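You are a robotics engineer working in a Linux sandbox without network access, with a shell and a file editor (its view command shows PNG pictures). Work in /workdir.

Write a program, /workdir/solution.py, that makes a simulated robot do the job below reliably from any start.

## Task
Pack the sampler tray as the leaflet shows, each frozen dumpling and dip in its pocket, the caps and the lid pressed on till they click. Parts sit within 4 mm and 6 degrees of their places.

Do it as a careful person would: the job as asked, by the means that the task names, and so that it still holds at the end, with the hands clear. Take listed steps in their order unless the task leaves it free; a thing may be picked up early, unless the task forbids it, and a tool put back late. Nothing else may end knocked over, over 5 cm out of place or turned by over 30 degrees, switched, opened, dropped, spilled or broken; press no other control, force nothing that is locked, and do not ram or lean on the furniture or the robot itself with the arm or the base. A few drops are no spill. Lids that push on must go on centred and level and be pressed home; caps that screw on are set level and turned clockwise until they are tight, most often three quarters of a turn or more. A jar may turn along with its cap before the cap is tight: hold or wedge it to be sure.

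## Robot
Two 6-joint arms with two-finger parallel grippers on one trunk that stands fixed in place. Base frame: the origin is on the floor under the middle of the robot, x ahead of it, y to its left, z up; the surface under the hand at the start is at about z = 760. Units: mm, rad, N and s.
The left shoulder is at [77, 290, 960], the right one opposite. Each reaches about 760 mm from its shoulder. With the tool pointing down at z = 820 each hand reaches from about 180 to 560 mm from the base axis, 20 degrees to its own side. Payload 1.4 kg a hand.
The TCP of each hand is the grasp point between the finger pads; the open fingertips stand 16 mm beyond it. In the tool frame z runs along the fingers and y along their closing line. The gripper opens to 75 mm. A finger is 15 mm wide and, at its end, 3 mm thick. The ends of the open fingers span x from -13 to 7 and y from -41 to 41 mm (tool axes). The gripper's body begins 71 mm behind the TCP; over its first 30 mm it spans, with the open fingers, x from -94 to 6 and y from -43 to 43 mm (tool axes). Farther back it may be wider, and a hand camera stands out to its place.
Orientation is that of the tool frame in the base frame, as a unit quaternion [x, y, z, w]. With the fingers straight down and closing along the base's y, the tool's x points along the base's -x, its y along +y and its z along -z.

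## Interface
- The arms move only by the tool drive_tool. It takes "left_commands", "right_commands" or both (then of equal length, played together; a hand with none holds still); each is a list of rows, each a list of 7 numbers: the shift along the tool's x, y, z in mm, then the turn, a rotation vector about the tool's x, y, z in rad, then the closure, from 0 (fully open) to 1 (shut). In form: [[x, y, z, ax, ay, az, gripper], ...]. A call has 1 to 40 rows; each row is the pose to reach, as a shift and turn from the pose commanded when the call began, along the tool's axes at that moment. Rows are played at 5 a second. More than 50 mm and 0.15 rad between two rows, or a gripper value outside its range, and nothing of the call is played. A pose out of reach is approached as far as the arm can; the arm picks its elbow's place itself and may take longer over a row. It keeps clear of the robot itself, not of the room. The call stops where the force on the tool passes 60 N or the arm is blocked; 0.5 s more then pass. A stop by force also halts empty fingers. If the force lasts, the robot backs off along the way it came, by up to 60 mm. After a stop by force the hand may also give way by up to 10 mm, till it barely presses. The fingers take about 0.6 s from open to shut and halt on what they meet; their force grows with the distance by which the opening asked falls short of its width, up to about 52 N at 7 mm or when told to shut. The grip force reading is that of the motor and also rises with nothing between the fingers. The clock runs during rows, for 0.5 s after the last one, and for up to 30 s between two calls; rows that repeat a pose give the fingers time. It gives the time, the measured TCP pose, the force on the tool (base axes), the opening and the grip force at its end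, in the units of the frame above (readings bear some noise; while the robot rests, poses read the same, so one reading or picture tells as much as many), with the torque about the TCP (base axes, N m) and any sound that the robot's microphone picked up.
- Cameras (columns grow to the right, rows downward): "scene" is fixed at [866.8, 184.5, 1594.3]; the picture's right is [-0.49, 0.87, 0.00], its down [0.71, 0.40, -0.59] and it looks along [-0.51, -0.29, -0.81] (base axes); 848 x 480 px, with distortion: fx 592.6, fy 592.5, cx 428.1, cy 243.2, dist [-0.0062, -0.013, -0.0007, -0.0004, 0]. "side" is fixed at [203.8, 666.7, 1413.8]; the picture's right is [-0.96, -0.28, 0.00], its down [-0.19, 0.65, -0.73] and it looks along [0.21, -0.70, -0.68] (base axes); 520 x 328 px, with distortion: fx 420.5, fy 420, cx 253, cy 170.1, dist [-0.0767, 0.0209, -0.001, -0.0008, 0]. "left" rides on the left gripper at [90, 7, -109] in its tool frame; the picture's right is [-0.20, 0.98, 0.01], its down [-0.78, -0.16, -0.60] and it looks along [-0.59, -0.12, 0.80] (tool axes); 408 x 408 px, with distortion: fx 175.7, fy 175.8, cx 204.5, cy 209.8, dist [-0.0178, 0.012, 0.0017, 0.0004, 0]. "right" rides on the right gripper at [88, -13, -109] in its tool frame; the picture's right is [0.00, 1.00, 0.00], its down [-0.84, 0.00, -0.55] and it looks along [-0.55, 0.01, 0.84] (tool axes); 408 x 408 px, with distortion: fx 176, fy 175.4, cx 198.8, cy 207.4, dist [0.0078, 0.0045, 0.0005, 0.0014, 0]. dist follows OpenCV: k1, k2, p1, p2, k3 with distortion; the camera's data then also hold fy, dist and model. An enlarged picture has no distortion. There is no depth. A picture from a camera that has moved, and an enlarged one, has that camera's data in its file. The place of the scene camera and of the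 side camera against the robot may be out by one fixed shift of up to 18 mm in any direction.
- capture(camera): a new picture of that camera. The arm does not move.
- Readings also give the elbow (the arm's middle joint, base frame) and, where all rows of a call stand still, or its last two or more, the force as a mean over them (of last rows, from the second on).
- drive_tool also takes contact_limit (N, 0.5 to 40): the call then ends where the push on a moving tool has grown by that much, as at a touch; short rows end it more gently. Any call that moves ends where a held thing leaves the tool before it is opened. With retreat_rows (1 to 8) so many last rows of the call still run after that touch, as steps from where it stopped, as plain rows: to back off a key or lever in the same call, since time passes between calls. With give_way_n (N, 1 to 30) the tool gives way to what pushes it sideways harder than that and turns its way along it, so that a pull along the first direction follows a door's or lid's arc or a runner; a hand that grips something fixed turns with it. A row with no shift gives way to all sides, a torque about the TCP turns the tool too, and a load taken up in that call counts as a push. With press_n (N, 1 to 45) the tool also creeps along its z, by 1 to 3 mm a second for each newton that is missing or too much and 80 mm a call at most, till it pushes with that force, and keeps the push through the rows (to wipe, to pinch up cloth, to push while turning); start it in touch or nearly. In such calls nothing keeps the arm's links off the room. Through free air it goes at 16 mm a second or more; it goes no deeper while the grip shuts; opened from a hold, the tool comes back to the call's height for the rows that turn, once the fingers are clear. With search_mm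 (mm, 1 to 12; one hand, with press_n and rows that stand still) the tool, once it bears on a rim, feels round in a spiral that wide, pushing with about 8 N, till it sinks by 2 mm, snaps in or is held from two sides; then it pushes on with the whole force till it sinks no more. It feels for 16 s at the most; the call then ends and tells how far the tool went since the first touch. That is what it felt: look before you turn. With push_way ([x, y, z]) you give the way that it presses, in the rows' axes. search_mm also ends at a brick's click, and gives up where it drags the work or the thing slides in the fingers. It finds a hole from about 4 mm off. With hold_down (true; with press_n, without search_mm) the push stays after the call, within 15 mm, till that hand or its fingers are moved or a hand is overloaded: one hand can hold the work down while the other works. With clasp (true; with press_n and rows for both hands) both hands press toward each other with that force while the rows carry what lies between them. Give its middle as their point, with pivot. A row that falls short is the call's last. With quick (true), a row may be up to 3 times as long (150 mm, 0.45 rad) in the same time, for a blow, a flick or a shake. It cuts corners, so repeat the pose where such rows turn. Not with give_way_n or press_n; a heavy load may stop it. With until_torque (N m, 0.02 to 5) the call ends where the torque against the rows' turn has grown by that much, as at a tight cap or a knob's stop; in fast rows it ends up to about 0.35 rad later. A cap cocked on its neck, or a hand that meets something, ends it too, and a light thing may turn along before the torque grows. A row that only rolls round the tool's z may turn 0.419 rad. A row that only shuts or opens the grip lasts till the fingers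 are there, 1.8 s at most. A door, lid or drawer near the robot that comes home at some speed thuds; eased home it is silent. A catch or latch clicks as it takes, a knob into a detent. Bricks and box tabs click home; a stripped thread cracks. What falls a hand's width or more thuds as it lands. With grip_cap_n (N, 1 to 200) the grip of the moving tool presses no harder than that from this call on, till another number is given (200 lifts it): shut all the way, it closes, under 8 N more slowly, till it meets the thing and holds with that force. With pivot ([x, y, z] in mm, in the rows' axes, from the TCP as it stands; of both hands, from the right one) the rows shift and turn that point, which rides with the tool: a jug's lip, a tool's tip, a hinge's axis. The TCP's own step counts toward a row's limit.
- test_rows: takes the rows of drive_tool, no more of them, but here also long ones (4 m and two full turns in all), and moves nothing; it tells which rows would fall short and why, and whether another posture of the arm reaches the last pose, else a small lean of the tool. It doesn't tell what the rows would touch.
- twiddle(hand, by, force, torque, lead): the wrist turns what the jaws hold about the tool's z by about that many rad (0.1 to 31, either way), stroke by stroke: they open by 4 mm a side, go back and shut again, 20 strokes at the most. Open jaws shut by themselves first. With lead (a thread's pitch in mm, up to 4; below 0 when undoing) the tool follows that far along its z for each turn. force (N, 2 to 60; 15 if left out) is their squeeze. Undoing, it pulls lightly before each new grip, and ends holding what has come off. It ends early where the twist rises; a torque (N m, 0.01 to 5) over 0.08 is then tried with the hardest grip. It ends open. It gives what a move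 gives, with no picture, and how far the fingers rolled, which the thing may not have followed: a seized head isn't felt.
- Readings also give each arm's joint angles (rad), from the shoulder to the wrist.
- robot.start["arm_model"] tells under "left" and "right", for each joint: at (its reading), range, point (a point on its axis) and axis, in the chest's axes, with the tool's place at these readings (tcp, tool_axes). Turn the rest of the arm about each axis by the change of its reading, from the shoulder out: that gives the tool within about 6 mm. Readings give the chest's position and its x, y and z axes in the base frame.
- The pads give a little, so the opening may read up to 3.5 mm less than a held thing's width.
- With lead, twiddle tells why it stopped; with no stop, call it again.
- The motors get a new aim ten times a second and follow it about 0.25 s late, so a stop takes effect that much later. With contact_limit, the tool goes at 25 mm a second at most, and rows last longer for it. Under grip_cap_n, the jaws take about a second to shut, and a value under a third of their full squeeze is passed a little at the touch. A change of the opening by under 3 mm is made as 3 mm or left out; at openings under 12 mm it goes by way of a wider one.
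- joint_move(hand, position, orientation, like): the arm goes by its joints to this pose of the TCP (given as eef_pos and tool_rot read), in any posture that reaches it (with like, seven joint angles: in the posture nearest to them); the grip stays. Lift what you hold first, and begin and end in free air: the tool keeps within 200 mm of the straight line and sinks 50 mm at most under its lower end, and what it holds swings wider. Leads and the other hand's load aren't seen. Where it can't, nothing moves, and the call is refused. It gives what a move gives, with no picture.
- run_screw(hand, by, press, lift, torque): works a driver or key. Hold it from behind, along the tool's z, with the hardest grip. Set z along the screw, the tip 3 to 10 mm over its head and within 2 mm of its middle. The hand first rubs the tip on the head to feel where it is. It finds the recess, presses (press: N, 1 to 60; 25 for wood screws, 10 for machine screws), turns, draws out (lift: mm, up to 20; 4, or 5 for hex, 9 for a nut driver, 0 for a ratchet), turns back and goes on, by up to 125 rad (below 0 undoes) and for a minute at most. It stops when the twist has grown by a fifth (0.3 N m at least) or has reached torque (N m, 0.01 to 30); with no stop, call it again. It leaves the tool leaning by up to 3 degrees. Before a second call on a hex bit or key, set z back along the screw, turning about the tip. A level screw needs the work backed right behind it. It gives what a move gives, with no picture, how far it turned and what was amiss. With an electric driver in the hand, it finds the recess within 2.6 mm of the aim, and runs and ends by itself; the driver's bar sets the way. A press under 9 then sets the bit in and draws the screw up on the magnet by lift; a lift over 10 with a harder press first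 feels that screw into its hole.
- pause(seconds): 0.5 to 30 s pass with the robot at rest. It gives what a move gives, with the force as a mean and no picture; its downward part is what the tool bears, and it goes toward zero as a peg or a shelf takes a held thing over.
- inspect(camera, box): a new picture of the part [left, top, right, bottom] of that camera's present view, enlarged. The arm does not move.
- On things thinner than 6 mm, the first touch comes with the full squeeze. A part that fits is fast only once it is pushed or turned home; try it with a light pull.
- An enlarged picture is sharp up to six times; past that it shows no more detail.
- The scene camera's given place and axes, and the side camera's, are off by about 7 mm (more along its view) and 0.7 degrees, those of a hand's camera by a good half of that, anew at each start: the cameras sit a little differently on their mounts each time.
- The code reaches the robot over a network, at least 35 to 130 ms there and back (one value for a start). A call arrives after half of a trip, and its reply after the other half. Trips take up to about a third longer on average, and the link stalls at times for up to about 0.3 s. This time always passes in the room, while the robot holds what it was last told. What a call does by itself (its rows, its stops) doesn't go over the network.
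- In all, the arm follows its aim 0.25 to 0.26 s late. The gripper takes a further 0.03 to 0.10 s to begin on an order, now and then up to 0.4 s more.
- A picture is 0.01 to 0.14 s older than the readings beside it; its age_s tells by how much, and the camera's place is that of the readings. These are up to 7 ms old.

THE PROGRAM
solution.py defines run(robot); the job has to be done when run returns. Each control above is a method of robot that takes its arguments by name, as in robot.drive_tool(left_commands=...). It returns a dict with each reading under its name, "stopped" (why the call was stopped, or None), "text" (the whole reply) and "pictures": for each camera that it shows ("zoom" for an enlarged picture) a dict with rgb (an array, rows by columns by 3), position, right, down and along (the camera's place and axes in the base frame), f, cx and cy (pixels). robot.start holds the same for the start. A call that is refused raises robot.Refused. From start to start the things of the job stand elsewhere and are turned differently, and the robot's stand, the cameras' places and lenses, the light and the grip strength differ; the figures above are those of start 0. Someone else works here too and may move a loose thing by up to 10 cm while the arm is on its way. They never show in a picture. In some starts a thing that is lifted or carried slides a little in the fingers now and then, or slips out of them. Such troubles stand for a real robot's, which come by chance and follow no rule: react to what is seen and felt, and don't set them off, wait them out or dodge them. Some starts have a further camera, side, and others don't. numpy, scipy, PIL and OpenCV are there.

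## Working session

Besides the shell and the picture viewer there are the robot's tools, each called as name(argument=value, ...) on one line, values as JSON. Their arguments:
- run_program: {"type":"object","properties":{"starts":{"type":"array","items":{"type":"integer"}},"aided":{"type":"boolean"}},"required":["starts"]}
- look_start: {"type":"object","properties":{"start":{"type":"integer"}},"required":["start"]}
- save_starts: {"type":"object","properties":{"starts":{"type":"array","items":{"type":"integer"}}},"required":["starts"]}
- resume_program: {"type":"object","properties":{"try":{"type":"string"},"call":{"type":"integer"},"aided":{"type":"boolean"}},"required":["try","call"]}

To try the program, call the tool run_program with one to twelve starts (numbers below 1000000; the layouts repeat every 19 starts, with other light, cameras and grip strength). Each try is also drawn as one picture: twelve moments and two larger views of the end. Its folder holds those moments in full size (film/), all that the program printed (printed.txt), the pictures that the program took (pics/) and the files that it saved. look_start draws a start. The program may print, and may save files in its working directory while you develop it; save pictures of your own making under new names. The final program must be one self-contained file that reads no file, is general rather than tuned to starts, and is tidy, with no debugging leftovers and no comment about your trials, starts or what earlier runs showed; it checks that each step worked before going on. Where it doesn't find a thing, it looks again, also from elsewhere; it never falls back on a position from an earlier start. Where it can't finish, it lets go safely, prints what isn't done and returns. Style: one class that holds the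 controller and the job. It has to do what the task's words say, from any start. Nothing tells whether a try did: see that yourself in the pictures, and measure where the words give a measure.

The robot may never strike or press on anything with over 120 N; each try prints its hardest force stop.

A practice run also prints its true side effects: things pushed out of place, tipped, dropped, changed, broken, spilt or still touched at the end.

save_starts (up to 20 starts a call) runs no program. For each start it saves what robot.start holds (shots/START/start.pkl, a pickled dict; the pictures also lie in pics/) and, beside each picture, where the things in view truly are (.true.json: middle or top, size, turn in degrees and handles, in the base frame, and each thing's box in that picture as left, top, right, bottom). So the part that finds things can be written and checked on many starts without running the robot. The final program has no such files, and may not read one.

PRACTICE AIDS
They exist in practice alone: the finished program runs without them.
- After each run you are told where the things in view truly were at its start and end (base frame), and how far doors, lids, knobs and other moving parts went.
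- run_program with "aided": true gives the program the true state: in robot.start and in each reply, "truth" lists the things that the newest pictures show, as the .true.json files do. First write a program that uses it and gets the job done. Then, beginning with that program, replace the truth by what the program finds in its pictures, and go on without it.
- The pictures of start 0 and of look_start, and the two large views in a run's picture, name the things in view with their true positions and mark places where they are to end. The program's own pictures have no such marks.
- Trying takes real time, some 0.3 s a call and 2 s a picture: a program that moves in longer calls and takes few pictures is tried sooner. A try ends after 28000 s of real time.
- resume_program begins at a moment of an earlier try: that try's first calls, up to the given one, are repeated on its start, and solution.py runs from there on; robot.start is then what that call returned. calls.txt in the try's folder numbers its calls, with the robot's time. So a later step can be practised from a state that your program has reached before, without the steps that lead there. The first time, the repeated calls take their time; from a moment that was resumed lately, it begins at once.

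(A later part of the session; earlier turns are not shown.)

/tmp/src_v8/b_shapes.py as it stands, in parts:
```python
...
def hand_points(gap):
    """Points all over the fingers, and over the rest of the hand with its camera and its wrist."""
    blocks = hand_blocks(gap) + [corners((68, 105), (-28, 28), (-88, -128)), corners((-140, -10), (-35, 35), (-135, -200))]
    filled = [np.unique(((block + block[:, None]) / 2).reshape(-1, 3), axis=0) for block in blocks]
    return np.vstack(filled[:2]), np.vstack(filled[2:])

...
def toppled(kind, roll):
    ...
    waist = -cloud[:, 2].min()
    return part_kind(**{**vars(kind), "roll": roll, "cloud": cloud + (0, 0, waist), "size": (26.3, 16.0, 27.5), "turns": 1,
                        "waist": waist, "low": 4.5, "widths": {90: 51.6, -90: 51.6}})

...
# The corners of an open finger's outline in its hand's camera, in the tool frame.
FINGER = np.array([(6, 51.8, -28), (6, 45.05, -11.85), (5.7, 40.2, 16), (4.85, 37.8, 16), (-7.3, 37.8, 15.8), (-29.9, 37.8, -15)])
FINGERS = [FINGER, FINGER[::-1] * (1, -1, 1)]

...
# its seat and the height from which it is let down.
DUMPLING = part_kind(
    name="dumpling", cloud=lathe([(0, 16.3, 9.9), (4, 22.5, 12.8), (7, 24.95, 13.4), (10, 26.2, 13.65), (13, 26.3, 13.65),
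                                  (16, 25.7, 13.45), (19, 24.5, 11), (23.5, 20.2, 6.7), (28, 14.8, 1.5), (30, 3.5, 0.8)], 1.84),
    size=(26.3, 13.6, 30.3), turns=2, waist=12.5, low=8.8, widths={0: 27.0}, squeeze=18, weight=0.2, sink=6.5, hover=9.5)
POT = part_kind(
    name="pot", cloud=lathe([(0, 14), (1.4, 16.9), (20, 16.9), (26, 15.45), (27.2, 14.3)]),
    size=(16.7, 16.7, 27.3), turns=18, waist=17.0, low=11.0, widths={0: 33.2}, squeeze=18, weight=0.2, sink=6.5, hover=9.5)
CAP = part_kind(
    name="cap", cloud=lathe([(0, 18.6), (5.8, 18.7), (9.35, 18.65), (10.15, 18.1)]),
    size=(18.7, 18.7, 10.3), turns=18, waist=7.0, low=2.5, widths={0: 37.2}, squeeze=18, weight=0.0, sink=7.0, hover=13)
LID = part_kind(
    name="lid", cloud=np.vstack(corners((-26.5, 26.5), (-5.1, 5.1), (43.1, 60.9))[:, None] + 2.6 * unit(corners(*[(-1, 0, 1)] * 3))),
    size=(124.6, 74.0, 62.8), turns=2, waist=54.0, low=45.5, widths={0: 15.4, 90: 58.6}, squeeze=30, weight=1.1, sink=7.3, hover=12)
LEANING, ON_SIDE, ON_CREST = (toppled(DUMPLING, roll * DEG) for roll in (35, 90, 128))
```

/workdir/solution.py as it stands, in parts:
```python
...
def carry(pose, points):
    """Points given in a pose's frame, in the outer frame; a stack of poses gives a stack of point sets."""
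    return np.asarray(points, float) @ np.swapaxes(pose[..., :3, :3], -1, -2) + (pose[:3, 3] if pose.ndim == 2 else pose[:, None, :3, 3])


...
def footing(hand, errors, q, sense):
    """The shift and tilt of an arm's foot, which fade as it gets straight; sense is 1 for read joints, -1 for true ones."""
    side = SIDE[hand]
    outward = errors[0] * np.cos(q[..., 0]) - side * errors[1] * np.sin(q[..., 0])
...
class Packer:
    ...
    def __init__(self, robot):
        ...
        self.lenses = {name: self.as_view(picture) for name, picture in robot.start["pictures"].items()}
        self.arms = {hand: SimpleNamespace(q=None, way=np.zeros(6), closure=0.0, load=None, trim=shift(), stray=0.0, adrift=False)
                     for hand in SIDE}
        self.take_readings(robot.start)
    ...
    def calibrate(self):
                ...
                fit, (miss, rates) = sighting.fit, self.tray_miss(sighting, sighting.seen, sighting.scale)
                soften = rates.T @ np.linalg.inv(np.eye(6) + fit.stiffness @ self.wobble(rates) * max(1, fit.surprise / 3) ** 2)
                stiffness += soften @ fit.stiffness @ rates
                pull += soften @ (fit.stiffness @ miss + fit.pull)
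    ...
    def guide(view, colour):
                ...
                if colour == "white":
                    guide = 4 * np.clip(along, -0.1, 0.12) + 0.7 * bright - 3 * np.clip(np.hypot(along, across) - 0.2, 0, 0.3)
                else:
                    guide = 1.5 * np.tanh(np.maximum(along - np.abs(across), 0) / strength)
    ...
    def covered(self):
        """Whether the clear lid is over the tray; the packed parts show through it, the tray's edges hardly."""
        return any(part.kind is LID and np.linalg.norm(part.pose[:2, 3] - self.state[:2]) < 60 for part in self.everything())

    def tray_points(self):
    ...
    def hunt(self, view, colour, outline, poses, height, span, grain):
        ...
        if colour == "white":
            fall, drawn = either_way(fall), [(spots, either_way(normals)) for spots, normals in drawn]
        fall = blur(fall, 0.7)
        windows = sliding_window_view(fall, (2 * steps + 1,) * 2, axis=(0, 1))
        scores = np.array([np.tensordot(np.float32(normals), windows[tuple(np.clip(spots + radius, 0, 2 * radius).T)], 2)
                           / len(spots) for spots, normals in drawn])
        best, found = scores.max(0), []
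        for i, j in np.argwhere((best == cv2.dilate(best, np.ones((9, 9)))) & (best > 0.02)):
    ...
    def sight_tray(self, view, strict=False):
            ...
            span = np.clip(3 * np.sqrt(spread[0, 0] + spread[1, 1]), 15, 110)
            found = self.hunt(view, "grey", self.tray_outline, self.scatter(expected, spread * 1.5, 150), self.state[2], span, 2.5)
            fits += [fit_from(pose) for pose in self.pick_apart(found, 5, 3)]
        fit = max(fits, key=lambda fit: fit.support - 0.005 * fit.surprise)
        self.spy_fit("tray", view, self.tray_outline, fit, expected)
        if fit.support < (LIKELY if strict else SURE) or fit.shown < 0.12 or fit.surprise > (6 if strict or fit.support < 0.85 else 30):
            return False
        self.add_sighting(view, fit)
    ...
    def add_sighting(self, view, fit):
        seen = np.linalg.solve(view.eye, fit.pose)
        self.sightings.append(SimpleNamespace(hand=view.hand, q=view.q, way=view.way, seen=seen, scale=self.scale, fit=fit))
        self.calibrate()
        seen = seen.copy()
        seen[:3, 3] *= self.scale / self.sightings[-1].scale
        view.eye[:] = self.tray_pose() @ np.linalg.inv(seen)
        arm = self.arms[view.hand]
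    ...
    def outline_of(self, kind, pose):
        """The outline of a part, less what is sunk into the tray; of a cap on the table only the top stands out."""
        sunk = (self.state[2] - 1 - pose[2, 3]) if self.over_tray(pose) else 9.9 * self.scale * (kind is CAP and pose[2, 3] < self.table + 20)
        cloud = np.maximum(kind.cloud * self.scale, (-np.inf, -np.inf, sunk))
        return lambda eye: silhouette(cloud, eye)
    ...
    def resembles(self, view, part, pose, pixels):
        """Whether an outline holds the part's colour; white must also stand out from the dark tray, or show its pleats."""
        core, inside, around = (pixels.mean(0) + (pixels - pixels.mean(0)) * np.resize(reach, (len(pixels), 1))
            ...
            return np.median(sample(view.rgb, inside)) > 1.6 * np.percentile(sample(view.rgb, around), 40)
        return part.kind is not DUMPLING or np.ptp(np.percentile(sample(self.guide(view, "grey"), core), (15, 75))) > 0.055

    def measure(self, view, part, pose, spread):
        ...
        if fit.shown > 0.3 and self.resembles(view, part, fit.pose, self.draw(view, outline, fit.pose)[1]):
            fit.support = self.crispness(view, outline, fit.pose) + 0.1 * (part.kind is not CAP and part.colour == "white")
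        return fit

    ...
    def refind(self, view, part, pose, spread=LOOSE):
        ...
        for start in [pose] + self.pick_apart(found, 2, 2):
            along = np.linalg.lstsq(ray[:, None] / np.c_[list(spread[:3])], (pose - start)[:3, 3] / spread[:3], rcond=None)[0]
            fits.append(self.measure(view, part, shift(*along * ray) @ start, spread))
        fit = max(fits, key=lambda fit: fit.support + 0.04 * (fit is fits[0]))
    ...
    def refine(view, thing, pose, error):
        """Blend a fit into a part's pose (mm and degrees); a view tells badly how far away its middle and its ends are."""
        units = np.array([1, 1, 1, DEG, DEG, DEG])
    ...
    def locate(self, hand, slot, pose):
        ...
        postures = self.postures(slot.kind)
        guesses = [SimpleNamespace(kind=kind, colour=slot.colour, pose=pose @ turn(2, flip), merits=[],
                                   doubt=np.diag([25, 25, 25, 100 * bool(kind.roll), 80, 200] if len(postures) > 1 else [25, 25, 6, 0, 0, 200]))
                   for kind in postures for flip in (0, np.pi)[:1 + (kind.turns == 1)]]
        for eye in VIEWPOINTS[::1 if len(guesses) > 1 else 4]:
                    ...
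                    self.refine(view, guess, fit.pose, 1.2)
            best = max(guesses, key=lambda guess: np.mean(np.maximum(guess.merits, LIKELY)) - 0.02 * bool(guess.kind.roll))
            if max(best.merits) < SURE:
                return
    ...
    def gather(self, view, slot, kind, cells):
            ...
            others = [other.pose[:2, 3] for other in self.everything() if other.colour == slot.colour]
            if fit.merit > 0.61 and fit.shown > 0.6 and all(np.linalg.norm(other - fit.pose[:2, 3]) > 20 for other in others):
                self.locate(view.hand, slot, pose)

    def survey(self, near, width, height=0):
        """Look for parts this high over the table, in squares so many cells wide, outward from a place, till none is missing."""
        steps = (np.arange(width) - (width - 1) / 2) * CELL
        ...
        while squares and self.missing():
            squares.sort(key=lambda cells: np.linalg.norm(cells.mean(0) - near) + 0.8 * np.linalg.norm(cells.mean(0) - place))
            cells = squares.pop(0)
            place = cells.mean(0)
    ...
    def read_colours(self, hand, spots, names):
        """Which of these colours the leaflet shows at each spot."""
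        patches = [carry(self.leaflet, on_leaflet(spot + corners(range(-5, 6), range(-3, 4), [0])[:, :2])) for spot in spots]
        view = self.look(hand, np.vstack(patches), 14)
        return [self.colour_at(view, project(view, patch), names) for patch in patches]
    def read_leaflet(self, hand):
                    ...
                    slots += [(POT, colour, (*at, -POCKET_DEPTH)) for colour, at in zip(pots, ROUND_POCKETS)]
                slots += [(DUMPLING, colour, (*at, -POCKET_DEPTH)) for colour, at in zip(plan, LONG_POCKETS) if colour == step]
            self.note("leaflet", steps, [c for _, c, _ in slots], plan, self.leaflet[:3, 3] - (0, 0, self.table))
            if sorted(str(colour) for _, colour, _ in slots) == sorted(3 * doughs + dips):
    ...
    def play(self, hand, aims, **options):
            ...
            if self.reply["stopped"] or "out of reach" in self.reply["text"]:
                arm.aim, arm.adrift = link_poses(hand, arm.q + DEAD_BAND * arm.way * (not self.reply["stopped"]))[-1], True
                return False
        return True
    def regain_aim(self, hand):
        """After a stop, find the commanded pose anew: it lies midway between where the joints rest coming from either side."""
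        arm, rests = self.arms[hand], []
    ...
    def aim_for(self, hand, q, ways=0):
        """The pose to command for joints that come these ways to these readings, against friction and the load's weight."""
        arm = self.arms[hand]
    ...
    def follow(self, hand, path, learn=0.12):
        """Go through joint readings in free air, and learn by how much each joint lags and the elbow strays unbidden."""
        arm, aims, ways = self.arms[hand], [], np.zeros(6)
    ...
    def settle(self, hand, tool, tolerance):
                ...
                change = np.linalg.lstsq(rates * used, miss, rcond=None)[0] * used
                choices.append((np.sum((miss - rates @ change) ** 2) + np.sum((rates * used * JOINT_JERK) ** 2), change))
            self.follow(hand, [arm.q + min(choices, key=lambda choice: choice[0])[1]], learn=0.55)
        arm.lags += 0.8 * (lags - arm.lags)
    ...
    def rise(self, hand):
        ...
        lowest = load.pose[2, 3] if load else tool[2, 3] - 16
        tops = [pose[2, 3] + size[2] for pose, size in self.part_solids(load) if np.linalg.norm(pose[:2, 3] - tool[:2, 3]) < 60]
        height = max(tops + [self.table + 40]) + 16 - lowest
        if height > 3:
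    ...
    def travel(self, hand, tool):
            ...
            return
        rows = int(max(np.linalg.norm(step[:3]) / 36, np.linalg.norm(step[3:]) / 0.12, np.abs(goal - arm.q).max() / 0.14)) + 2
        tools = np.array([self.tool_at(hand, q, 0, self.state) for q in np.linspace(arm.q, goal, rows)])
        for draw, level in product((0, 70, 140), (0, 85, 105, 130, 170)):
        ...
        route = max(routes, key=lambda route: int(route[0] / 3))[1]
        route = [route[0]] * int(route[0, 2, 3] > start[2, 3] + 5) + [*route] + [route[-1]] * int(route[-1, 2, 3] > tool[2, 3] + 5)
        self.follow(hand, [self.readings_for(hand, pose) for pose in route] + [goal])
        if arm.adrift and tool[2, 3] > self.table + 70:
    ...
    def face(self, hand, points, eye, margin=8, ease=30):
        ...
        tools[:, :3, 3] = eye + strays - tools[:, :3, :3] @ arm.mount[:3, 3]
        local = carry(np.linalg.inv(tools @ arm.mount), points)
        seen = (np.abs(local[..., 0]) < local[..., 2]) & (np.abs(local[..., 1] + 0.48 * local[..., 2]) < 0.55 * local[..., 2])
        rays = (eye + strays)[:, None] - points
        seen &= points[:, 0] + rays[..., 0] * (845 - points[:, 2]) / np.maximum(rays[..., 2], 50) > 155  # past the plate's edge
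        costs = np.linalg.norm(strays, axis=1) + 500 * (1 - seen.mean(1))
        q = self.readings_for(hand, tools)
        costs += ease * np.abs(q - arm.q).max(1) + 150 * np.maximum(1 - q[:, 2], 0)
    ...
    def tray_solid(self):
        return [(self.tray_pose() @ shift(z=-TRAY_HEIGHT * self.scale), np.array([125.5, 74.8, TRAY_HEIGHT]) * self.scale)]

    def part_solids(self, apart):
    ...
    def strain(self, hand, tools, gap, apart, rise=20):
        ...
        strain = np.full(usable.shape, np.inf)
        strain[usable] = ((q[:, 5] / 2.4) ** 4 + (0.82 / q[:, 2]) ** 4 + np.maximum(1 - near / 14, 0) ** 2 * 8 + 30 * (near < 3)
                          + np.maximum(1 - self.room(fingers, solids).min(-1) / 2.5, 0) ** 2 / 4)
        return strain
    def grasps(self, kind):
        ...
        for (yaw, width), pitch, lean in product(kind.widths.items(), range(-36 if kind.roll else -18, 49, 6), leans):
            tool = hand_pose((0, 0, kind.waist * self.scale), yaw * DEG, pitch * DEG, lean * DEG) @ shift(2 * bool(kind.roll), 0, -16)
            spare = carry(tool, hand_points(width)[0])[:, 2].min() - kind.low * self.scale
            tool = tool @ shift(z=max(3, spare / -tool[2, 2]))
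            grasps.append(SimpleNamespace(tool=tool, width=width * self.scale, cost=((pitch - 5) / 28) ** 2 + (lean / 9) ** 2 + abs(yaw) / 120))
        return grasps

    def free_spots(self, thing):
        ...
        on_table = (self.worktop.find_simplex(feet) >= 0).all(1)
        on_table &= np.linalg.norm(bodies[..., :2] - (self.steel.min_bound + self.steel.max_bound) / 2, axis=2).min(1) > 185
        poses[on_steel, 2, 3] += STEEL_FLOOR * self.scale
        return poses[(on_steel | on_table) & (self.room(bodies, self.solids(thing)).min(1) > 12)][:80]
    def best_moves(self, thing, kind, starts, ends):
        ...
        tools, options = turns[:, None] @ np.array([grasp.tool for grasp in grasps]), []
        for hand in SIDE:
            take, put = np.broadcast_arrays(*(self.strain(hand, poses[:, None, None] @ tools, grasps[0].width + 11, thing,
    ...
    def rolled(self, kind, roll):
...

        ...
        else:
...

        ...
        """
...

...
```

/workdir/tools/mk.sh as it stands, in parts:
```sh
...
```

```bash
cd /workdir/tools; cat sb.sh; sh sb.sh 031 3 2>&1 | cut -c1-170 | head -90
```

```text
for d in ../runs/$1*; do grep -v " tray sup" $d/notes.txt | grep -B${2:-5} SETBACK | cut -d' ' -f2- | tr -s ' ' | cut -c1-140 | sed "s/^/${d#*start} /"; done
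102 #462 STEP 10 red pot
102 #462 MOVE right [418. -35. 764.] yaw -0 lean 0 pitch 12 cost 0.5 to slot
102 #464 confirm_redpot sup 0.00 shown 1.00 sur 1.7 [-3.3 -0.2 4.9 -0. 0. 0. ] sc 0.00 fit-true [ 34.3 -59.1 4.3] yaw 0 tilt 0
102 #464 SETBACK
103 #274 locate_greendumpling35a sup 0.41 shown 1.00 sur 1.7 [ 1.4 2.1 0.6 6.2 -5. -1.2] sc 0.54 fit-true [ 1. -1.6 -2.7] yaw -3 tilt 0
103 #274 locate_greendumpling35b sup 0.50 shown 1.00 sur 3.5 [-5.9 -8.1 -8.8 5. 4. -3.1] sc 0.55 fit-true [ 13.7 -3.2 -10.4] yaw -5 tilt 0
103 #274 LOCATED green dumpling 0 [ 520.68 -125.94 4.06] [0.69 0.58 0.58 0.61 0.62 0.59 0.6 ]
103 #274 SETBACK
103 --
103 #315 gripped 24.7 25.585510135639097 [-0.38 0.09 -0.19 0. -0. 0. ]
103 #316 TEXT stopped in row 6 (left hand): the held thing left the tool; the commanded pose is now the measured one ['stopped in row 6 (left ha
103 #316 lost 4.2
103 #316 SETBACK
105 #262 locate_greendumpling35a sup 0.73 shown 1.00 sur 2.1 [ 6.5 -4.6 4.6 3.1 -4.1 -7. ] sc 0.70 fit-true [-6.1 -8.9 1.3] yaw -6 tilt 0
105 #262 locate_greendumpling35b sup 0.75 shown 1.00 sur 1.7 [ 3.6 -3.6 -1.8 -4.7 -9.3 0.7] sc 0.67 fit-true [ 3.5 2.1 -7.4] yaw 2 tilt 0
105 #262 LOCATED green dumpling 0 [572.06 105.84 4.65] [0.72 0.58 0.65 0.66 0.65 0.67 0.63]
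105 #262 SETBACK
110 #149 settle 2 [ 0.1 -0.5 0.3 0.2 0.1 0.2] 
110 #151 confirm_whitedumpling sup 0.63 shown 1.00 sur 2.3 [ 3.7 0.3 -2. -0. 0. -0.1] sc 0.57 fit-true [-5.3 5. -1.8] yaw -1 tilt 0
110 #152 gripped 19.8 26.266336710102575 [ 0.13 4.59 -6.59 0.01 0. 0. ]
110 #153 SETBACK
110 --
110 #453 STEP 7 purple dumpling
110 #453 MOVE left [426. 150. 762.] yaw -0 lean 0 pitch 24 cost 40.6 RELAY [ 424. -118. 757.] roll 0 by 0
110 #455 confirm_purpledumpling sup 0.00 shown 1.00 sur 0.7 [-2.7 -0.9 0.4 -0. -0. -8.9] sc 0.01 fit-true [-78.9 -17. 1.5] yaw -8 tilt 0
110 #455 SETBACK
86 #225 gripped 25.4 26.409643064140738 [-1.94 0.29 -1.82 0.01 0.01 -0.01]
86 #226 TEXT stopped in row 5 (left hand): the held thing left the tool; the commanded pose is now the measured one ['stopped in row 5 (left ha
86 #226 lost 0.0
86 #226 SETBACK
86 --
86 #249 settle 2 [-0.5 0.3 0.9 0.1 0.1 -0.1] 
86 #251 confirm_whitedumpling90b sup 0.70 shown 1.00 sur 2.0 [-0.3 2.7 -0.2 -5.7 3.2 0.7] sc 0.63 fit-true [-1.3 5.7 3.3] yaw 0 tilt 90
86 #252 gripped 40.2 50.47176230035786 [-3.69 -0.6 -4.61 0. 0.01 -0.02]
86 #253 SETBACK
86 --
86 #338 gripped 25.4 26.409643064140738 [ 0.66 -0.13 -0.54 -0. 0. -0. ]
86 #339 TEXT stopped in row 6 (left hand): the held thing left the tool; the commanded pose is now the measured one ['stopped in row 6 (left ha
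86 #339 lost 16.8
86 #339 SETBACK
87 #230 locate_whitedumpling35a sup 1.06 shown 1.00 sur 1.6 [-2.4 -1.2 -2.8 -4.8 3.2 -4.5] sc 1.07 fit-true [-1.2 3.8 -4.7] yaw -2 tilt 0
87 #230 locate_whitedumpling35b sup 0.98 shown 1.00 sur 3.0 [ 7.1 -3.4 -3.3 -10.1 -11.4 -5.9] sc 0.95 fit-true [ 6.1 4. -4.7] yaw -2 tilt 0
87 #230 LOCATED white dumpling 0 [ 382.88 -121.21 5.17] [1.02 0.75 0.8 0.88 0.92 0.94 0.83]
87 #230 SETBACK
89 #333 STEP 7 purple dumpling
89 #333 MOVE left [464. 198. 768.] yaw -0 lean 0 pitch 12 cost 5.0 RELAY [363. -47. 764.] roll 0 by 0
89 #335 confirm_purpledumpling sup 0.00 shown 1.00 sur 0.3 [-2. 0.2 0.2 -0. 0. -0.6] sc 0.04 fit-true [ 11. -26.3 0.5] yaw -1 tilt 0
89 #335 SETBACK
90 #739 STEP 11 white cap
90 #739 MOVE right [ 334. -267. 761.] yaw -0 lean 0 pitch 6 cost 0.1 to slot
90 #741 confirm_whitecap sup 0.09 shown 1.00 sur 0.1 [-1. -0.2 -0.2 0. 0. 0. ] sc 0.08 fit-true [-22.8 86.7 -0.3] yaw -0 tilt 0
90 #741 SETBACK
91 #150 gripped 24.8 26.23512857856119 [ 0.89 -0.36 -3.42 0. -0. -0.01]
91 #151 TEXT stopped in row 6 (right hand): the held thing left the tool; the commanded pose is now the measured one ['stopped in row 6 (right 
91 #151 lost 0.0
91 #151 SETBACK
91 --
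91 #202 LOCATED white dumpling 90 [466.07 -89.8 0.89] [0.53 0.56 0.56 0.52 0.55 0.55 0.5 ]
91 #202 MOVE right [466. -90. 759.] yaw 90 lean 0 pitch 30 cost 2.5 RELAY [ 424. -134. 758.] roll 90 by -70
91 #204 confirm_whitedumpling90b sup 0.35 shown 1.00 sur 0.6 [ 0.8 11.9 2.6 0.9 -1.3 -2.6] sc 0.34 fit-true [36.6 54.5 6.4] yaw 9 tilt 90
91 #204 SETBACK
91 --
91 #798 TEXT stopped in row 4 (right hand): the held thing left the tool; the commanded pose is now the measured one ['stopped in row 4 (right 
91 #800 REGAIN [ 3.34 -0.72 1.22 0.01 0.24 0.61]
91 #800 lost 0.0
91 #800 SETBACK
91 --
91 #897 lower 2 [-0.48 4.82 2.25 1.06 -0.03 0.12] [-0.9, -0.4, -0.3] 56.4
91 #898 lower 5 [-0.35 4.74 2.06 1.04 -0.02 0.11] [-0.1, 0.3, 0.8] 56.4
91 #899 eased [-0.2 5.56 2.83 1.22 -0.06 0.07]
91 #899 SETBACK
```

```bash
cd /workdir; sh tools/mk.sh final; awk 'length>120' solution.py | wc -l; awk 'length>130' solution.py | wc -l; wc -l solution.py; python -m pyflakes solution.py 2>&1 | head; python -m pycodestyle --version 2>&1 | head -1
```

```text
54
11
1671 solution.py
python3.13: No module named pyflakes
python3.13: No module named pycodestyle
```

```bash
cd /workdir; cp -r src /tmp/src_v9; for f in src/*.py; do grep -vn "^ *self\.\(note\|spy_fit\|spy_move\)(" $f | awk -F: -v f=$(basename $f) '{l=$0; sub(/^[0-9]+:/,"",l); if (length(l)>120) print f":"$1":"length(l)}'; done | tr '\n' ' '; cat > /tmp/unused.py <<'E'
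import ast,sys,re
src=open('/workdir/solution.py').read()
t=ast.parse(src)
for f in ast.walk(t):
    if isinstance(f,ast.FunctionDef):
        st={n.id for n in ast.walk(f) if isinstance(n,ast.Name) and isinstance(n.ctx,ast.Store)}
        ld={n.id for n in ast.walk(f) if isinstance(n,ast.Name) and isinstance(n.ctx,ast.Load)}
        args={a.arg for a in f.args.args}-{'self'}
        u=(st|args)-ld-{'_'}
        if u: print('unused',f.name,u)
        if len(re.findall(r'\b'+f.name+r'\b',src))<2: print('never called',f.name)
for n in t.body:
    if isinstance(n,ast.Assign):
        for m in ast.walk(n.targets[0]):
            if isinstance(m,ast.Name) and len(re.findall(r'\b'+m.id+r'\b',src))<2: print('const',m.id)
st={n.attr for n in ast.walk(t) if isinstance(n,ast.Attribute) and isinstance(n.ctx,ast.Store)}
ld={n.attr for n in ast.walk(t) if isinstance(n,ast.Attribute) and isinstance(n.ctx,ast.Load)}
print('attrs',st-ld)
kw={k.arg for n in ast.walk(t) if isinstance(n,ast.Call) and getattr(n.func,'id','') in('SimpleNamespace','part_kind') for k in n.keywords}
print('kw',kw-ld)
E
echo; python /tmp/unused.py
```

```text
a_head.py:106:137 a_head.py:159:124 b_shapes.py:37:123 b_shapes.py:93:123 b_shapes.py:100:130 b_shapes.py:111:122 b_shapes.py:112:128 b_shapes.py:113:121 b_shapes.py:116:123 b_shapes.py:121:133 b_shapes.py:122:132 c_sight.py:8:130 c_sight.py:96:128 c_sight.py:182:126 c_sight.py:205:125 c_sight.py:243:121 c_sight.py:365:131 c_sight.py:369:136 c_sight.py:376:124 d_parts.py:10:142 d_parts.py:46:123 d_parts.py:55:123 d_parts.py:68:123 d_parts.py:94:126 d_parts.py:102:123 d_parts.py:120:144 d_parts.py:129:123 d_parts.py:156:126 d_parts.py:160:129 d_parts.py:171:126 d_parts.py:214:125 d_parts.py:233:127 e_motion.py:23:123 e_motion.py:28:127 e_motion.py:39:124 e_motion.py:47:121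 e_motion.py:85:121 e_motion.py:117:128 e_motion.py:135:126 e_motion.py:145:131 e_motion.py:163:126 e_motion.py:165:128 e_motion.py:186:123 e_motion.py:213:128 e_motion.py:222:134 e_motion.py:225:144 e_motion.py:237:124 e_motion.py:252:122 e_motion.py:263:130 e_motion.py:273:134 e_motion.py:286:121 f_job.py:116:122 f_job.py:121:122 f_job.py:355:124 
never called __init__
attrs set()
kw {None}
```

```bash
cd /workdir/tools; cat ed.py; cp ../solution.py /tmp/final_before.py; cat > /tmp/wrap.py <<'E'
import sys; sys.path.insert(0,'/workdir/tools')
import glob
def sub(old,new):
    hits=[f for f in glob.glob('/workdir/src/*.py') if old in open(f).read()]
    assert len(hits)==1 and open(hits[0]).read().count(old)==1,(old,hits)
    s=open(hits[0]).read(); open(hits[0],'w').write(s.replace(old,new))
sub('''    return np.asarray(points, float) @ np.swapaxes(pose[..., :3, :3], -1, -2) + (pose[:3, 3] if pose.ndim == 2 else pose[:, None, :3, 3])
''','''    origin = pose[:3, 3] if pose.ndim == 2 else pose[:, None, :3, 3]
    return np.asarray(points, float) @ np.swapaxes(pose[..., :3, :3], -1, -2) + origin
''')
sub('''    """The shift and tilt of an arm's foot, which fade as it gets straight; sense is 1 for read joints, -1 for true ones."""
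''','''    """The shift and tilt of an arm's foot, which fade as the arm gets straight.

    The sense is 1 for joint angles as they are read and -1 for true ones.
    """
''')
sub('''    blocks = hand_blocks(gap) + [corners((68, 105), (-28, 28), (-88, -128)), corners((-140, -10), (-35, 35), (-135, -200))]
''','''    camera, wrist = corners((68, 105), (-28, 28), (-88, -128)), corners((-140, -10), (-35, 35), (-135, -200))
    blocks = hand_blocks(gap) + [camera, wrist]
''')
sub('''    return part_kind(**{**vars(kind), "roll": roll, "cloud": cloud + (0, 0, waist), "size": (26.3, 16.0, 27.5), "turns": 1,
                        "waist": waist,''','''    return part_kind(**{**vars(kind), "roll": roll, "cloud": cloud + (0, 0, waist), "size": (26.3, 16.0, 27.5),
                        "turns": 1, "waist": waist,''')
sub('''(5.7, 40.2, 16), (4.85, 37.8, 16)''','''(5.7, 40.2, 16),
                   (4.85, 37.8, 16)''')
s=open('/workdir/src/b_shapes.py').read()
i=s.index('DUMPLING = part_kind('); j=s.index('LEANING, ON_SIDE')
s=s[:i]+'''DUMPLING = part_kind(
    name="dumpling",
    cloud=lathe([(0, 16.3, 9.9), (4, 22.5, 12.8), (7, 24.95, 13.4), (10, 26.2, 13.65), (13, 26.3, 13.65),
                 (16, 25.7, 13.45), (19, 24.5, 11), (23.5, 20.2, 6.7), (28, 14.8, 1.5), (30, 3.5, 0.8)], 1.84),
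    size=(26.3, 13.6, 30.3), turns=2, waist=12.5, low=8.8, widths={0: 27.0},
    squeeze=18, weight=0.2, sink=6.5, hover=9.5)
POT = part_kind(
    name="pot",
    cloud=lathe([(0, 14), (1.4, 16.9), (20, 16.9), (26, 15.45), (27.2, 14.3)]),
    size=(16.7, 16.7, 27.3), turns=18, waist=17.0, low=11.0, widths={0: 33.2},
    squeeze=18, weight=0.2, sink=6.5, hover=9.5)
CAP = part_kind(
    name="cap",
    cloud=lathe([(0, 18.6), (5.8, 18.7), (9.35, 18.65), (10.15, 18.1)]),
    size=(18.7, 18.7, 10.3), turns=18, waist=7.0, low=2.5, widths={0: 37.2},
    squeeze=18, weight=0.0, sink=7.0, hover=13)
LID = part_kind(
    name="lid",
    cloud=np.vstack(corners((-26.5, 26.5), (-5.1, 5.1), (43.1, 60.9))[:, None]
                    + 2.6 * unit(corners(*[(-1, 0, 1)] * 3))),
    size=(124.6, 74.0, 62.8), turns=2, waist=54.0, low=45.5, widths={0: 15.4, 90: 58.6},
    squeeze=30, weight=1.1, sink=7.3, hover=12)
'''+s[j:]
open('/workdir/src/b_shapes.py','w').write(s)
sub('''closure=0.0, load=None, trim=shift(), stray=0.0, adrift=False)
                     for hand in SIDE}''','''closure=0.0, load=None,
                                           trim=shift(), stray=0.0, adrift=False) for hand in SIDE}''')
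sub('''                soften = rates.T @ np.linalg.inv(np.eye(6) + fit.stiffness @ self.wobble(rates) * max(1, fit.surprise / 3) ** 2)
''','''                slack = fit.stiffness @ self.wobble(rates) * max(1, fit.surprise / 3) ** 2
                soften = rates.T @ np.linalg.inv(np.eye(6) + slack)
''')
sub('''self.state[:2]) < 60 for part in self.everything())''','''self.state[:2]) < 60
                   for part in self.everything())''')
sub('''either_way(normals)) for spots, normals in drawn]''','''either_way(normals)) for spots, normals in drawn]''')
sub('''        scores = np.array([np.tensordot(np.float32(normals), windows[tuple(np.clip(spots + radius, 0, 2 * radius).T)], 2)
                           / len(spots) for spots, normals in drawn])
''','''        drawn = [(tuple(np.clip(spots + radius, 0, 2 * radius).T), np.float32(normals)) for spots, normals in drawn]
        scores = np.array([np.tensordot(normals, windows[spots], 2) / len(normals) for spots, normals in drawn])
''')
sub('''                    guide = 4 * np.clip(along, -0.1, 0.12) + 0.7 * bright - 3 * np.clip(np.hypot(along, across) - 0.2, 0, 0.3)
''','''                    vivid = np.clip(np.hypot(along, across) - 0.2, 0, 0.3)
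                    guide = 4 * np.clip(along, -0.1, 0.12) + 0.7 * bright - 3 * vivid
''')
sub('''            found = self.hunt(view, "grey", self.tray_outline, self.scatter(expected, spread * 1.5, 150), self.state[2], span, 2.5)
''','''            poses = self.scatter(expected, spread * 1.5, 150)
            found = self.hunt(view, "grey", self.tray_outline, poses, self.state[2], span, 2.5)
''')
sub('''        if fit.support < (LIKELY if strict else SURE) or fit.shown < 0.12 or fit.surprise > (6 if strict or fit.support < 0.85 else 30):
''','''        far_off = fit.surprise > (6 if strict or fit.support < 0.85 else 30)
        if far_off or fit.support < (LIKELY if strict else SURE) or fit.shown < 0.12:
''')
sub('''        self.sightings.append(SimpleNamespace(hand=view.hand, q=view.q, way=view.way, seen=seen, scale=self.scale, fit=fit))
        self.calibrate()
        seen = seen.copy()
        seen[:3, 3] *= self.scale / self.sightings[-1].scale
''','''        sighting = SimpleNamespace(hand=view.hand, q=view.q, way=view.way, seen=seen.copy(), scale=self.scale, fit=fit)
        self.sightings.append(sighting)
        self.calibrate()
        seen[:3, 3] *= self.scale / sighting.scale
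''')
sub('''        sunk = (self.state[2] - 1 - pose[2, 3]) if self.over_tray(pose) else 9.9 * self.scale * (kind is CAP and pose[2, 3] < self.table + 20)
''','''        if self.over_tray(pose):
            sunk = self.state[2] - 1 - pose[2, 3]
        else:
            sunk = 9.9 * self.scale * (kind is CAP and pose[2, 3] < self.table + 20)
''')
sub('''"""Whether an outline holds the part's colour; white must also stand out from the dark tray, or show its pleats."""''',
    '''"""Whether an outline holds the part's colour; white must also stand out from the dark tray or show pleats."""''')
sub('''        return part.kind is not DUMPLING or np.ptp(np.percentile(sample(self.guide(view, "grey"), core), (15, 75))) > 0.055
''','''        shading = np.ptp(np.percentile(sample(self.guide(view, "grey"), core), (15, 75)))
        return part.kind is not DUMPLING or shading > 0.055
''')
sub('''            fit.support = self.crispness(view, outline, fit.pose) + 0.1 * (part.kind is not CAP and part.colour == "white")
''','''            credit = 0.1 * (part.kind is not CAP and part.colour == "white")
            fit.support = self.crispness(view, outline, fit.pose) + credit
''')
sub('''            along = np.linalg.lstsq(ray[:, None] / np.c_[list(spread[:3])], (pose - start)[:3, 3] / spread[:3], rcond=None)[0]
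''','''            along = np.linalg.lstsq((ray / spread[:3])[:, None], (pose - start)[:3, 3] / spread[:3], rcond=None)[0]
''')
sub('''"""Blend a fit into a part's pose (mm and degrees); a view tells badly how far away its middle and its ends are."""''',
    '''"""Blend a fit into a part's pose (mm and degrees); a view tells badly how far off its middle and ends are."""''')
sub('''        guesses = [SimpleNamespace(kind=kind, colour=slot.colour, pose=pose @ turn(2, flip), merits=[],
                                   doubt=np.diag([25, 25, 25, 100 * bool(kind.roll), 80, 200] if len(postures) > 1 else [25, 25, 6, 0, 0, 200]))
''','''        height, pitch = (25, 80) if len(postures) > 1 else (6, 0)
        guesses = [SimpleNamespace(kind=kind, colour=slot.colour, pose=pose @ turn(2, flip), merits=[],
                                   doubt=np.diag([25, 25, height, 100 * bool(kind.roll), pitch, 200]))
''')
sub('''            best = max(guesses, key=lambda guess: np.mean(np.maximum(guess.merits, LIKELY)) - 0.02 * bool(guess.kind.roll))
''','''                guess.rank = np.mean(np.maximum(guess.merits, LIKELY)) - 0.02 * bool(guess.kind.roll)
            best = max(guesses, key=lambda guess: guess.rank)
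''')
sub('''            if fit.merit > 0.61 and fit.shown > 0.6 and all(np.linalg.norm(other - fit.pose[:2, 3]) > 20 for other in others):
''','''            new = all(np.linalg.norm(other - fit.pose[:2, 3]) > 20 for other in others)
            if new and fit.merit > 0.61 and fit.shown > 0.6:
''')
sub('''"""Look for parts this high over the table, in squares so many cells wide, outward from a place, till none is missing."""''',
    '''"""Look for the missing parts this high over the table, in squares so many cells wide, outward from a place."""''')
sub('''            squares.sort(key=lambda cells: np.linalg.norm(cells.mean(0) - near) + 0.8 * np.linalg.norm(cells.mean(0) - place))
''','''            squares.sort(key=lambda cells: np.linalg.norm(cells.mean(0) - [near, place], axis=1) @ (1, 0.8))
''')
sub('''        patches = [carry(self.leaflet, on_leaflet(spot + corners(range(-5, 6), range(-3, 4), [0])[:, :2])) for spot in spots]
''','''        patch = corners(range(-5, 6), range(-3, 4), [0])[:, :2]
        patches = [carry(self.leaflet, on_leaflet(spot + patch)) for spot in spots]
''')
sub('''                slots += [(DUMPLING, colour, (*at, -POCKET_DEPTH)) for colour, at in zip(plan, LONG_POCKETS) if colour == step]
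''','''                pockets = [at for colour, at in zip(plan, LONG_POCKETS) if colour == step]
                slots += [(DUMPLING, step, (*at, -POCKET_DEPTH)) for at in pockets]
''')
sub('''                arm.aim, arm.adrift = link_poses(hand, arm.q + DEAD_BAND * arm.way * (not self.reply["stopped"]))[-1], True
''','''                lead = DEAD_BAND * arm.way * (not self.reply["stopped"])
                arm.aim, arm.adrift = link_poses(hand, arm.q + lead)[-1], True
''')
sub('''"""After a stop, find the commanded pose anew: it lies midway between where the joints rest coming from either side."""''',
    '''"""After a stop, find the commanded pose anew: midway between where the joints rest from either side."""''')
sub('''"""The pose to command for joints that come these ways to these readings, against friction and the load's weight."""''',
    '''"""The pose to command for joints that come these ways to these readings, against friction and load."""''')
sub('''"""Go through joint readings in free air, and learn by how much each joint lags and the elbow strays unbidden."""''',
    '''"""Go through joint readings in free air, and learn how much each joint lags and the elbow strays."""''')
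sub('''                choices.append((np.sum((miss - rates @ change) ** 2) + np.sum((rates * used * JOINT_JERK) ** 2), change))
''','''                jerk = np.sum((rates * used * JOINT_JERK) ** 2)
                choices.append((np.sum((miss - rates @ change) ** 2) + jerk, change))
''')
sub('''in self.part_solids(load) if np.linalg.norm''','''in self.part_solids(load)
                if np.linalg.norm''')
sub('''        rows = int(max(np.linalg.norm(step[:3]) / 36, np.linalg.norm(step[3:]) / 0.12, np.abs(goal - arm.q).max() / 0.14)) + 2
''','''        swing = np.abs(goal - arm.q).max()
        rows = int(max(np.linalg.norm(step[:3]) / 36, np.linalg.norm(step[3:]) / 0.12, swing / 0.14)) + 2
''')
sub('''        route = [route[0]] * int(route[0, 2, 3] > start[2, 3] + 5) + [*route] + [route[-1]] * int(route[-1, 2, 3] > tool[2, 3] + 5)
''','''        climbs, sinks = route[[0, -1], 2, 3] > (start[2, 3] + 5, tool[2, 3] + 5)
        route = [route[0]] * int(climbs) + [*route] + [route[-1]] * int(sinks)
''')
sub('''        local = carry(np.linalg.inv(tools @ arm.mount), points)
        seen = (np.abs(local[..., 0]) < local[..., 2]) & (np.abs(local[..., 1] + 0.48 * local[..., 2]) < 0.55 * local[..., 2])
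        rays = (eye + strays)[:, None] - points
        seen &= points[:, 0] + rays[..., 0] * (845 - points[:, 2]) / np.maximum(rays[..., 2], 50) > 155  # past the plate's edge
        costs = np.linalg.norm(strays, axis=1) + 500 * (1 - seen.mean(1))
''','''        across, down, ahead = np.moveaxis(carry(np.linalg.inv(tools @ arm.mount), points), -1, 0)
        in_field = (np.abs(across) < ahead) & (np.abs(down + 0.48 * ahead) < 0.55 * ahead)
        rays = (eye + strays)[:, None] - points
        past_plate = points[:, 0] + rays[..., 0] * (845 - points[:, 2]) / np.maximum(rays[..., 2], 50) > 155
        costs = np.linalg.norm(strays, axis=1) + 500 * (1 - (in_field & past_plate).mean(1))
''')
sub('''        return [(self.tray_pose() @ shift(z=-TRAY_HEIGHT * self.scale), np.array([125.5, 74.8, TRAY_HEIGHT]) * self.scale)]
''','''        size = np.array([125.5, 74.8, TRAY_HEIGHT]) * self.scale
        return [(self.tray_pose() @ shift(z=-size[2]), size)]
''')
sub('''(0.82 / q[:, 2]) ** 4 + np.maximum(1 - near''','''(0.82 / q[:, 2]) ** 4
                          + np.maximum(1 - near''')
sub('''            tool = hand_pose((0, 0, kind.waist * self.scale), yaw * DEG, pitch * DEG, lean * DEG) @ shift(2 * bool(kind.roll), 0, -16)
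''','''            tips = hand_pose((0, 0, kind.waist * self.scale), yaw * DEG, pitch * DEG, lean * DEG)
            tool = tips @ shift(2 * bool(kind.roll), 0, -16)
''')
sub('''            grasps.append(SimpleNamespace(tool=tool, width=width * self.scale, cost=((pitch - 5) / 28) ** 2 + (lean / 9) ** 2 + abs(yaw) / 120))
''','''            cost = ((pitch - 5) / 28) ** 2 + (lean / 9) ** 2 + abs(yaw) / 120
            grasps.append(SimpleNamespace(tool=tool, width=width * self.scale, cost=cost))
''')
sub('''        on_table &= np.linalg.norm(bodies[..., :2] - (self.steel.min_bound + self.steel.max_bound) / 2, axis=2).min(1) > 185
''','''        steel_middle = (self.steel.min_bound + self.steel.max_bound) / 2
        on_table &= np.linalg.norm(bodies[..., :2] - steel_middle, axis=2).min(1) > 185
''')
sub('''        for hand in SIDE:
            take, put = np.broadcast_arrays(*(self.strain(hand, poses[:, None, None] @ tools, grasps[0].width + 11, thing,
                                                          kind.size[2] / 2) for poses in (starts, ends)))
''','''        gap, rise = grasps[0].width + 11, kind.size[2] / 2
        for hand in SIDE:
            take, put = np.broadcast_arrays(*(self.strain(hand, poses[:, None, None] @ tools, gap, thing, rise)
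                                              for poses in (starts, ends)))
''')
sub('''        return shift(z=toppled(DUMPLING, roll).waist * self.scale) @ turn(0, roll - kind.roll) @ shift(z=-kind.waist * self.scale)
''','''        waist = toppled(DUMPLING, roll).waist
        return shift(z=waist * self.scale) @ turn(0, roll - kind.roll) @ shift(z=-kind.waist * self.scale)
''')
sub('''            ways = [(self.rolled(kind, 0 if kind is LEANING else RIGHTED), [5 * kind.roll * self.over_tray(thing.pose)] * len(spots)),
''','''            risk = 5 * kind.roll * self.over_tray(thing.pose)
            ways = [(self.rolled(kind, 0 if kind is LEANING else RIGHTED), [risk] * len(spots)),
''')
sub('''A lid that lies askew on the tray is laid flat before it is put on again.''','''A lid that lies askew on the tray is laid flat before it goes on again.''')
sub('''"""Tip the held cap, let its low side down beside the pot and draw it to the pot's wall, which centres the two."""''',
    '''"""Tip the held cap, let its low side down beside the pot and draw it to the wall, which centres the two."""''')
sub('''        tools = sides @ shift(arc, 4.5, 11.5) @ turn(0, -10 * DEG) @ np.linalg.inv(sides) @ seat @ np.linalg.inv(arm.hold)
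''','''        tipped = sides @ shift(arc, 4.5, 11.5) @ turn(0, -10 * DEG) @ np.linalg.inv(sides) @ seat
        tools = tipped @ np.linalg.inv(arm.hold)
''')
sub('''        return [slot for slot in self.slots if slot.lies is None or (slot''','''        return [slot for slot in self.slots
                if slot.lies is None or (slot''')
E
python /tmp/wrap.py && sh mk.sh final && cd .. && awk 'length>120{print FILENAME":"NR": "length}' solution.py; python /tmp/unused.py; wc -l solution.py
```

```text
def sub(f,a,b,n=1):
    f=f if '/' in f else '/workdir/src/'+f
    s=open(f).read();assert s.count(a)>=1,(f,a);assert n==0 or s.count(a)==1,('many',f,a);open(f,'w').write(s.replace(a,b))
def between(f,a,z,b):
    f=f if '/' in f else '/workdir/src/'+f
    s=open(f).read();i=s.index(a);j=s.index(z,i+1) if z else len(s);open(f,'w').write(s[:i]+b+s[j:])
never called __init__
attrs set()
kw {None}
1716 solution.py
```

```bash
cd /workdir; diff /tmp/final_before.py solution.py | grep -c '^>' ; awk 'length>120' solution.py | wc -l; grep -n "note\|spy\|truth\|open(" solution.py | head; tail -5 solution.py; ls runs | tail -3; df -h . | tail -1
```

```text
110
0
900:        """Look at a find from several sides and, if it holds up, note the part in the posture that fits best."""
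1354:        """Look whether a part still lies about where it did, and note its place."""
        print("Not done: " + ", ".join(left) if left else "The tray is packed; caps and lid have clicked.")


def run(robot):
    Packer(robot).pack()
031_start89
031_start90
031_start91
/dev/vda        252G   23G   59G  28% /
```

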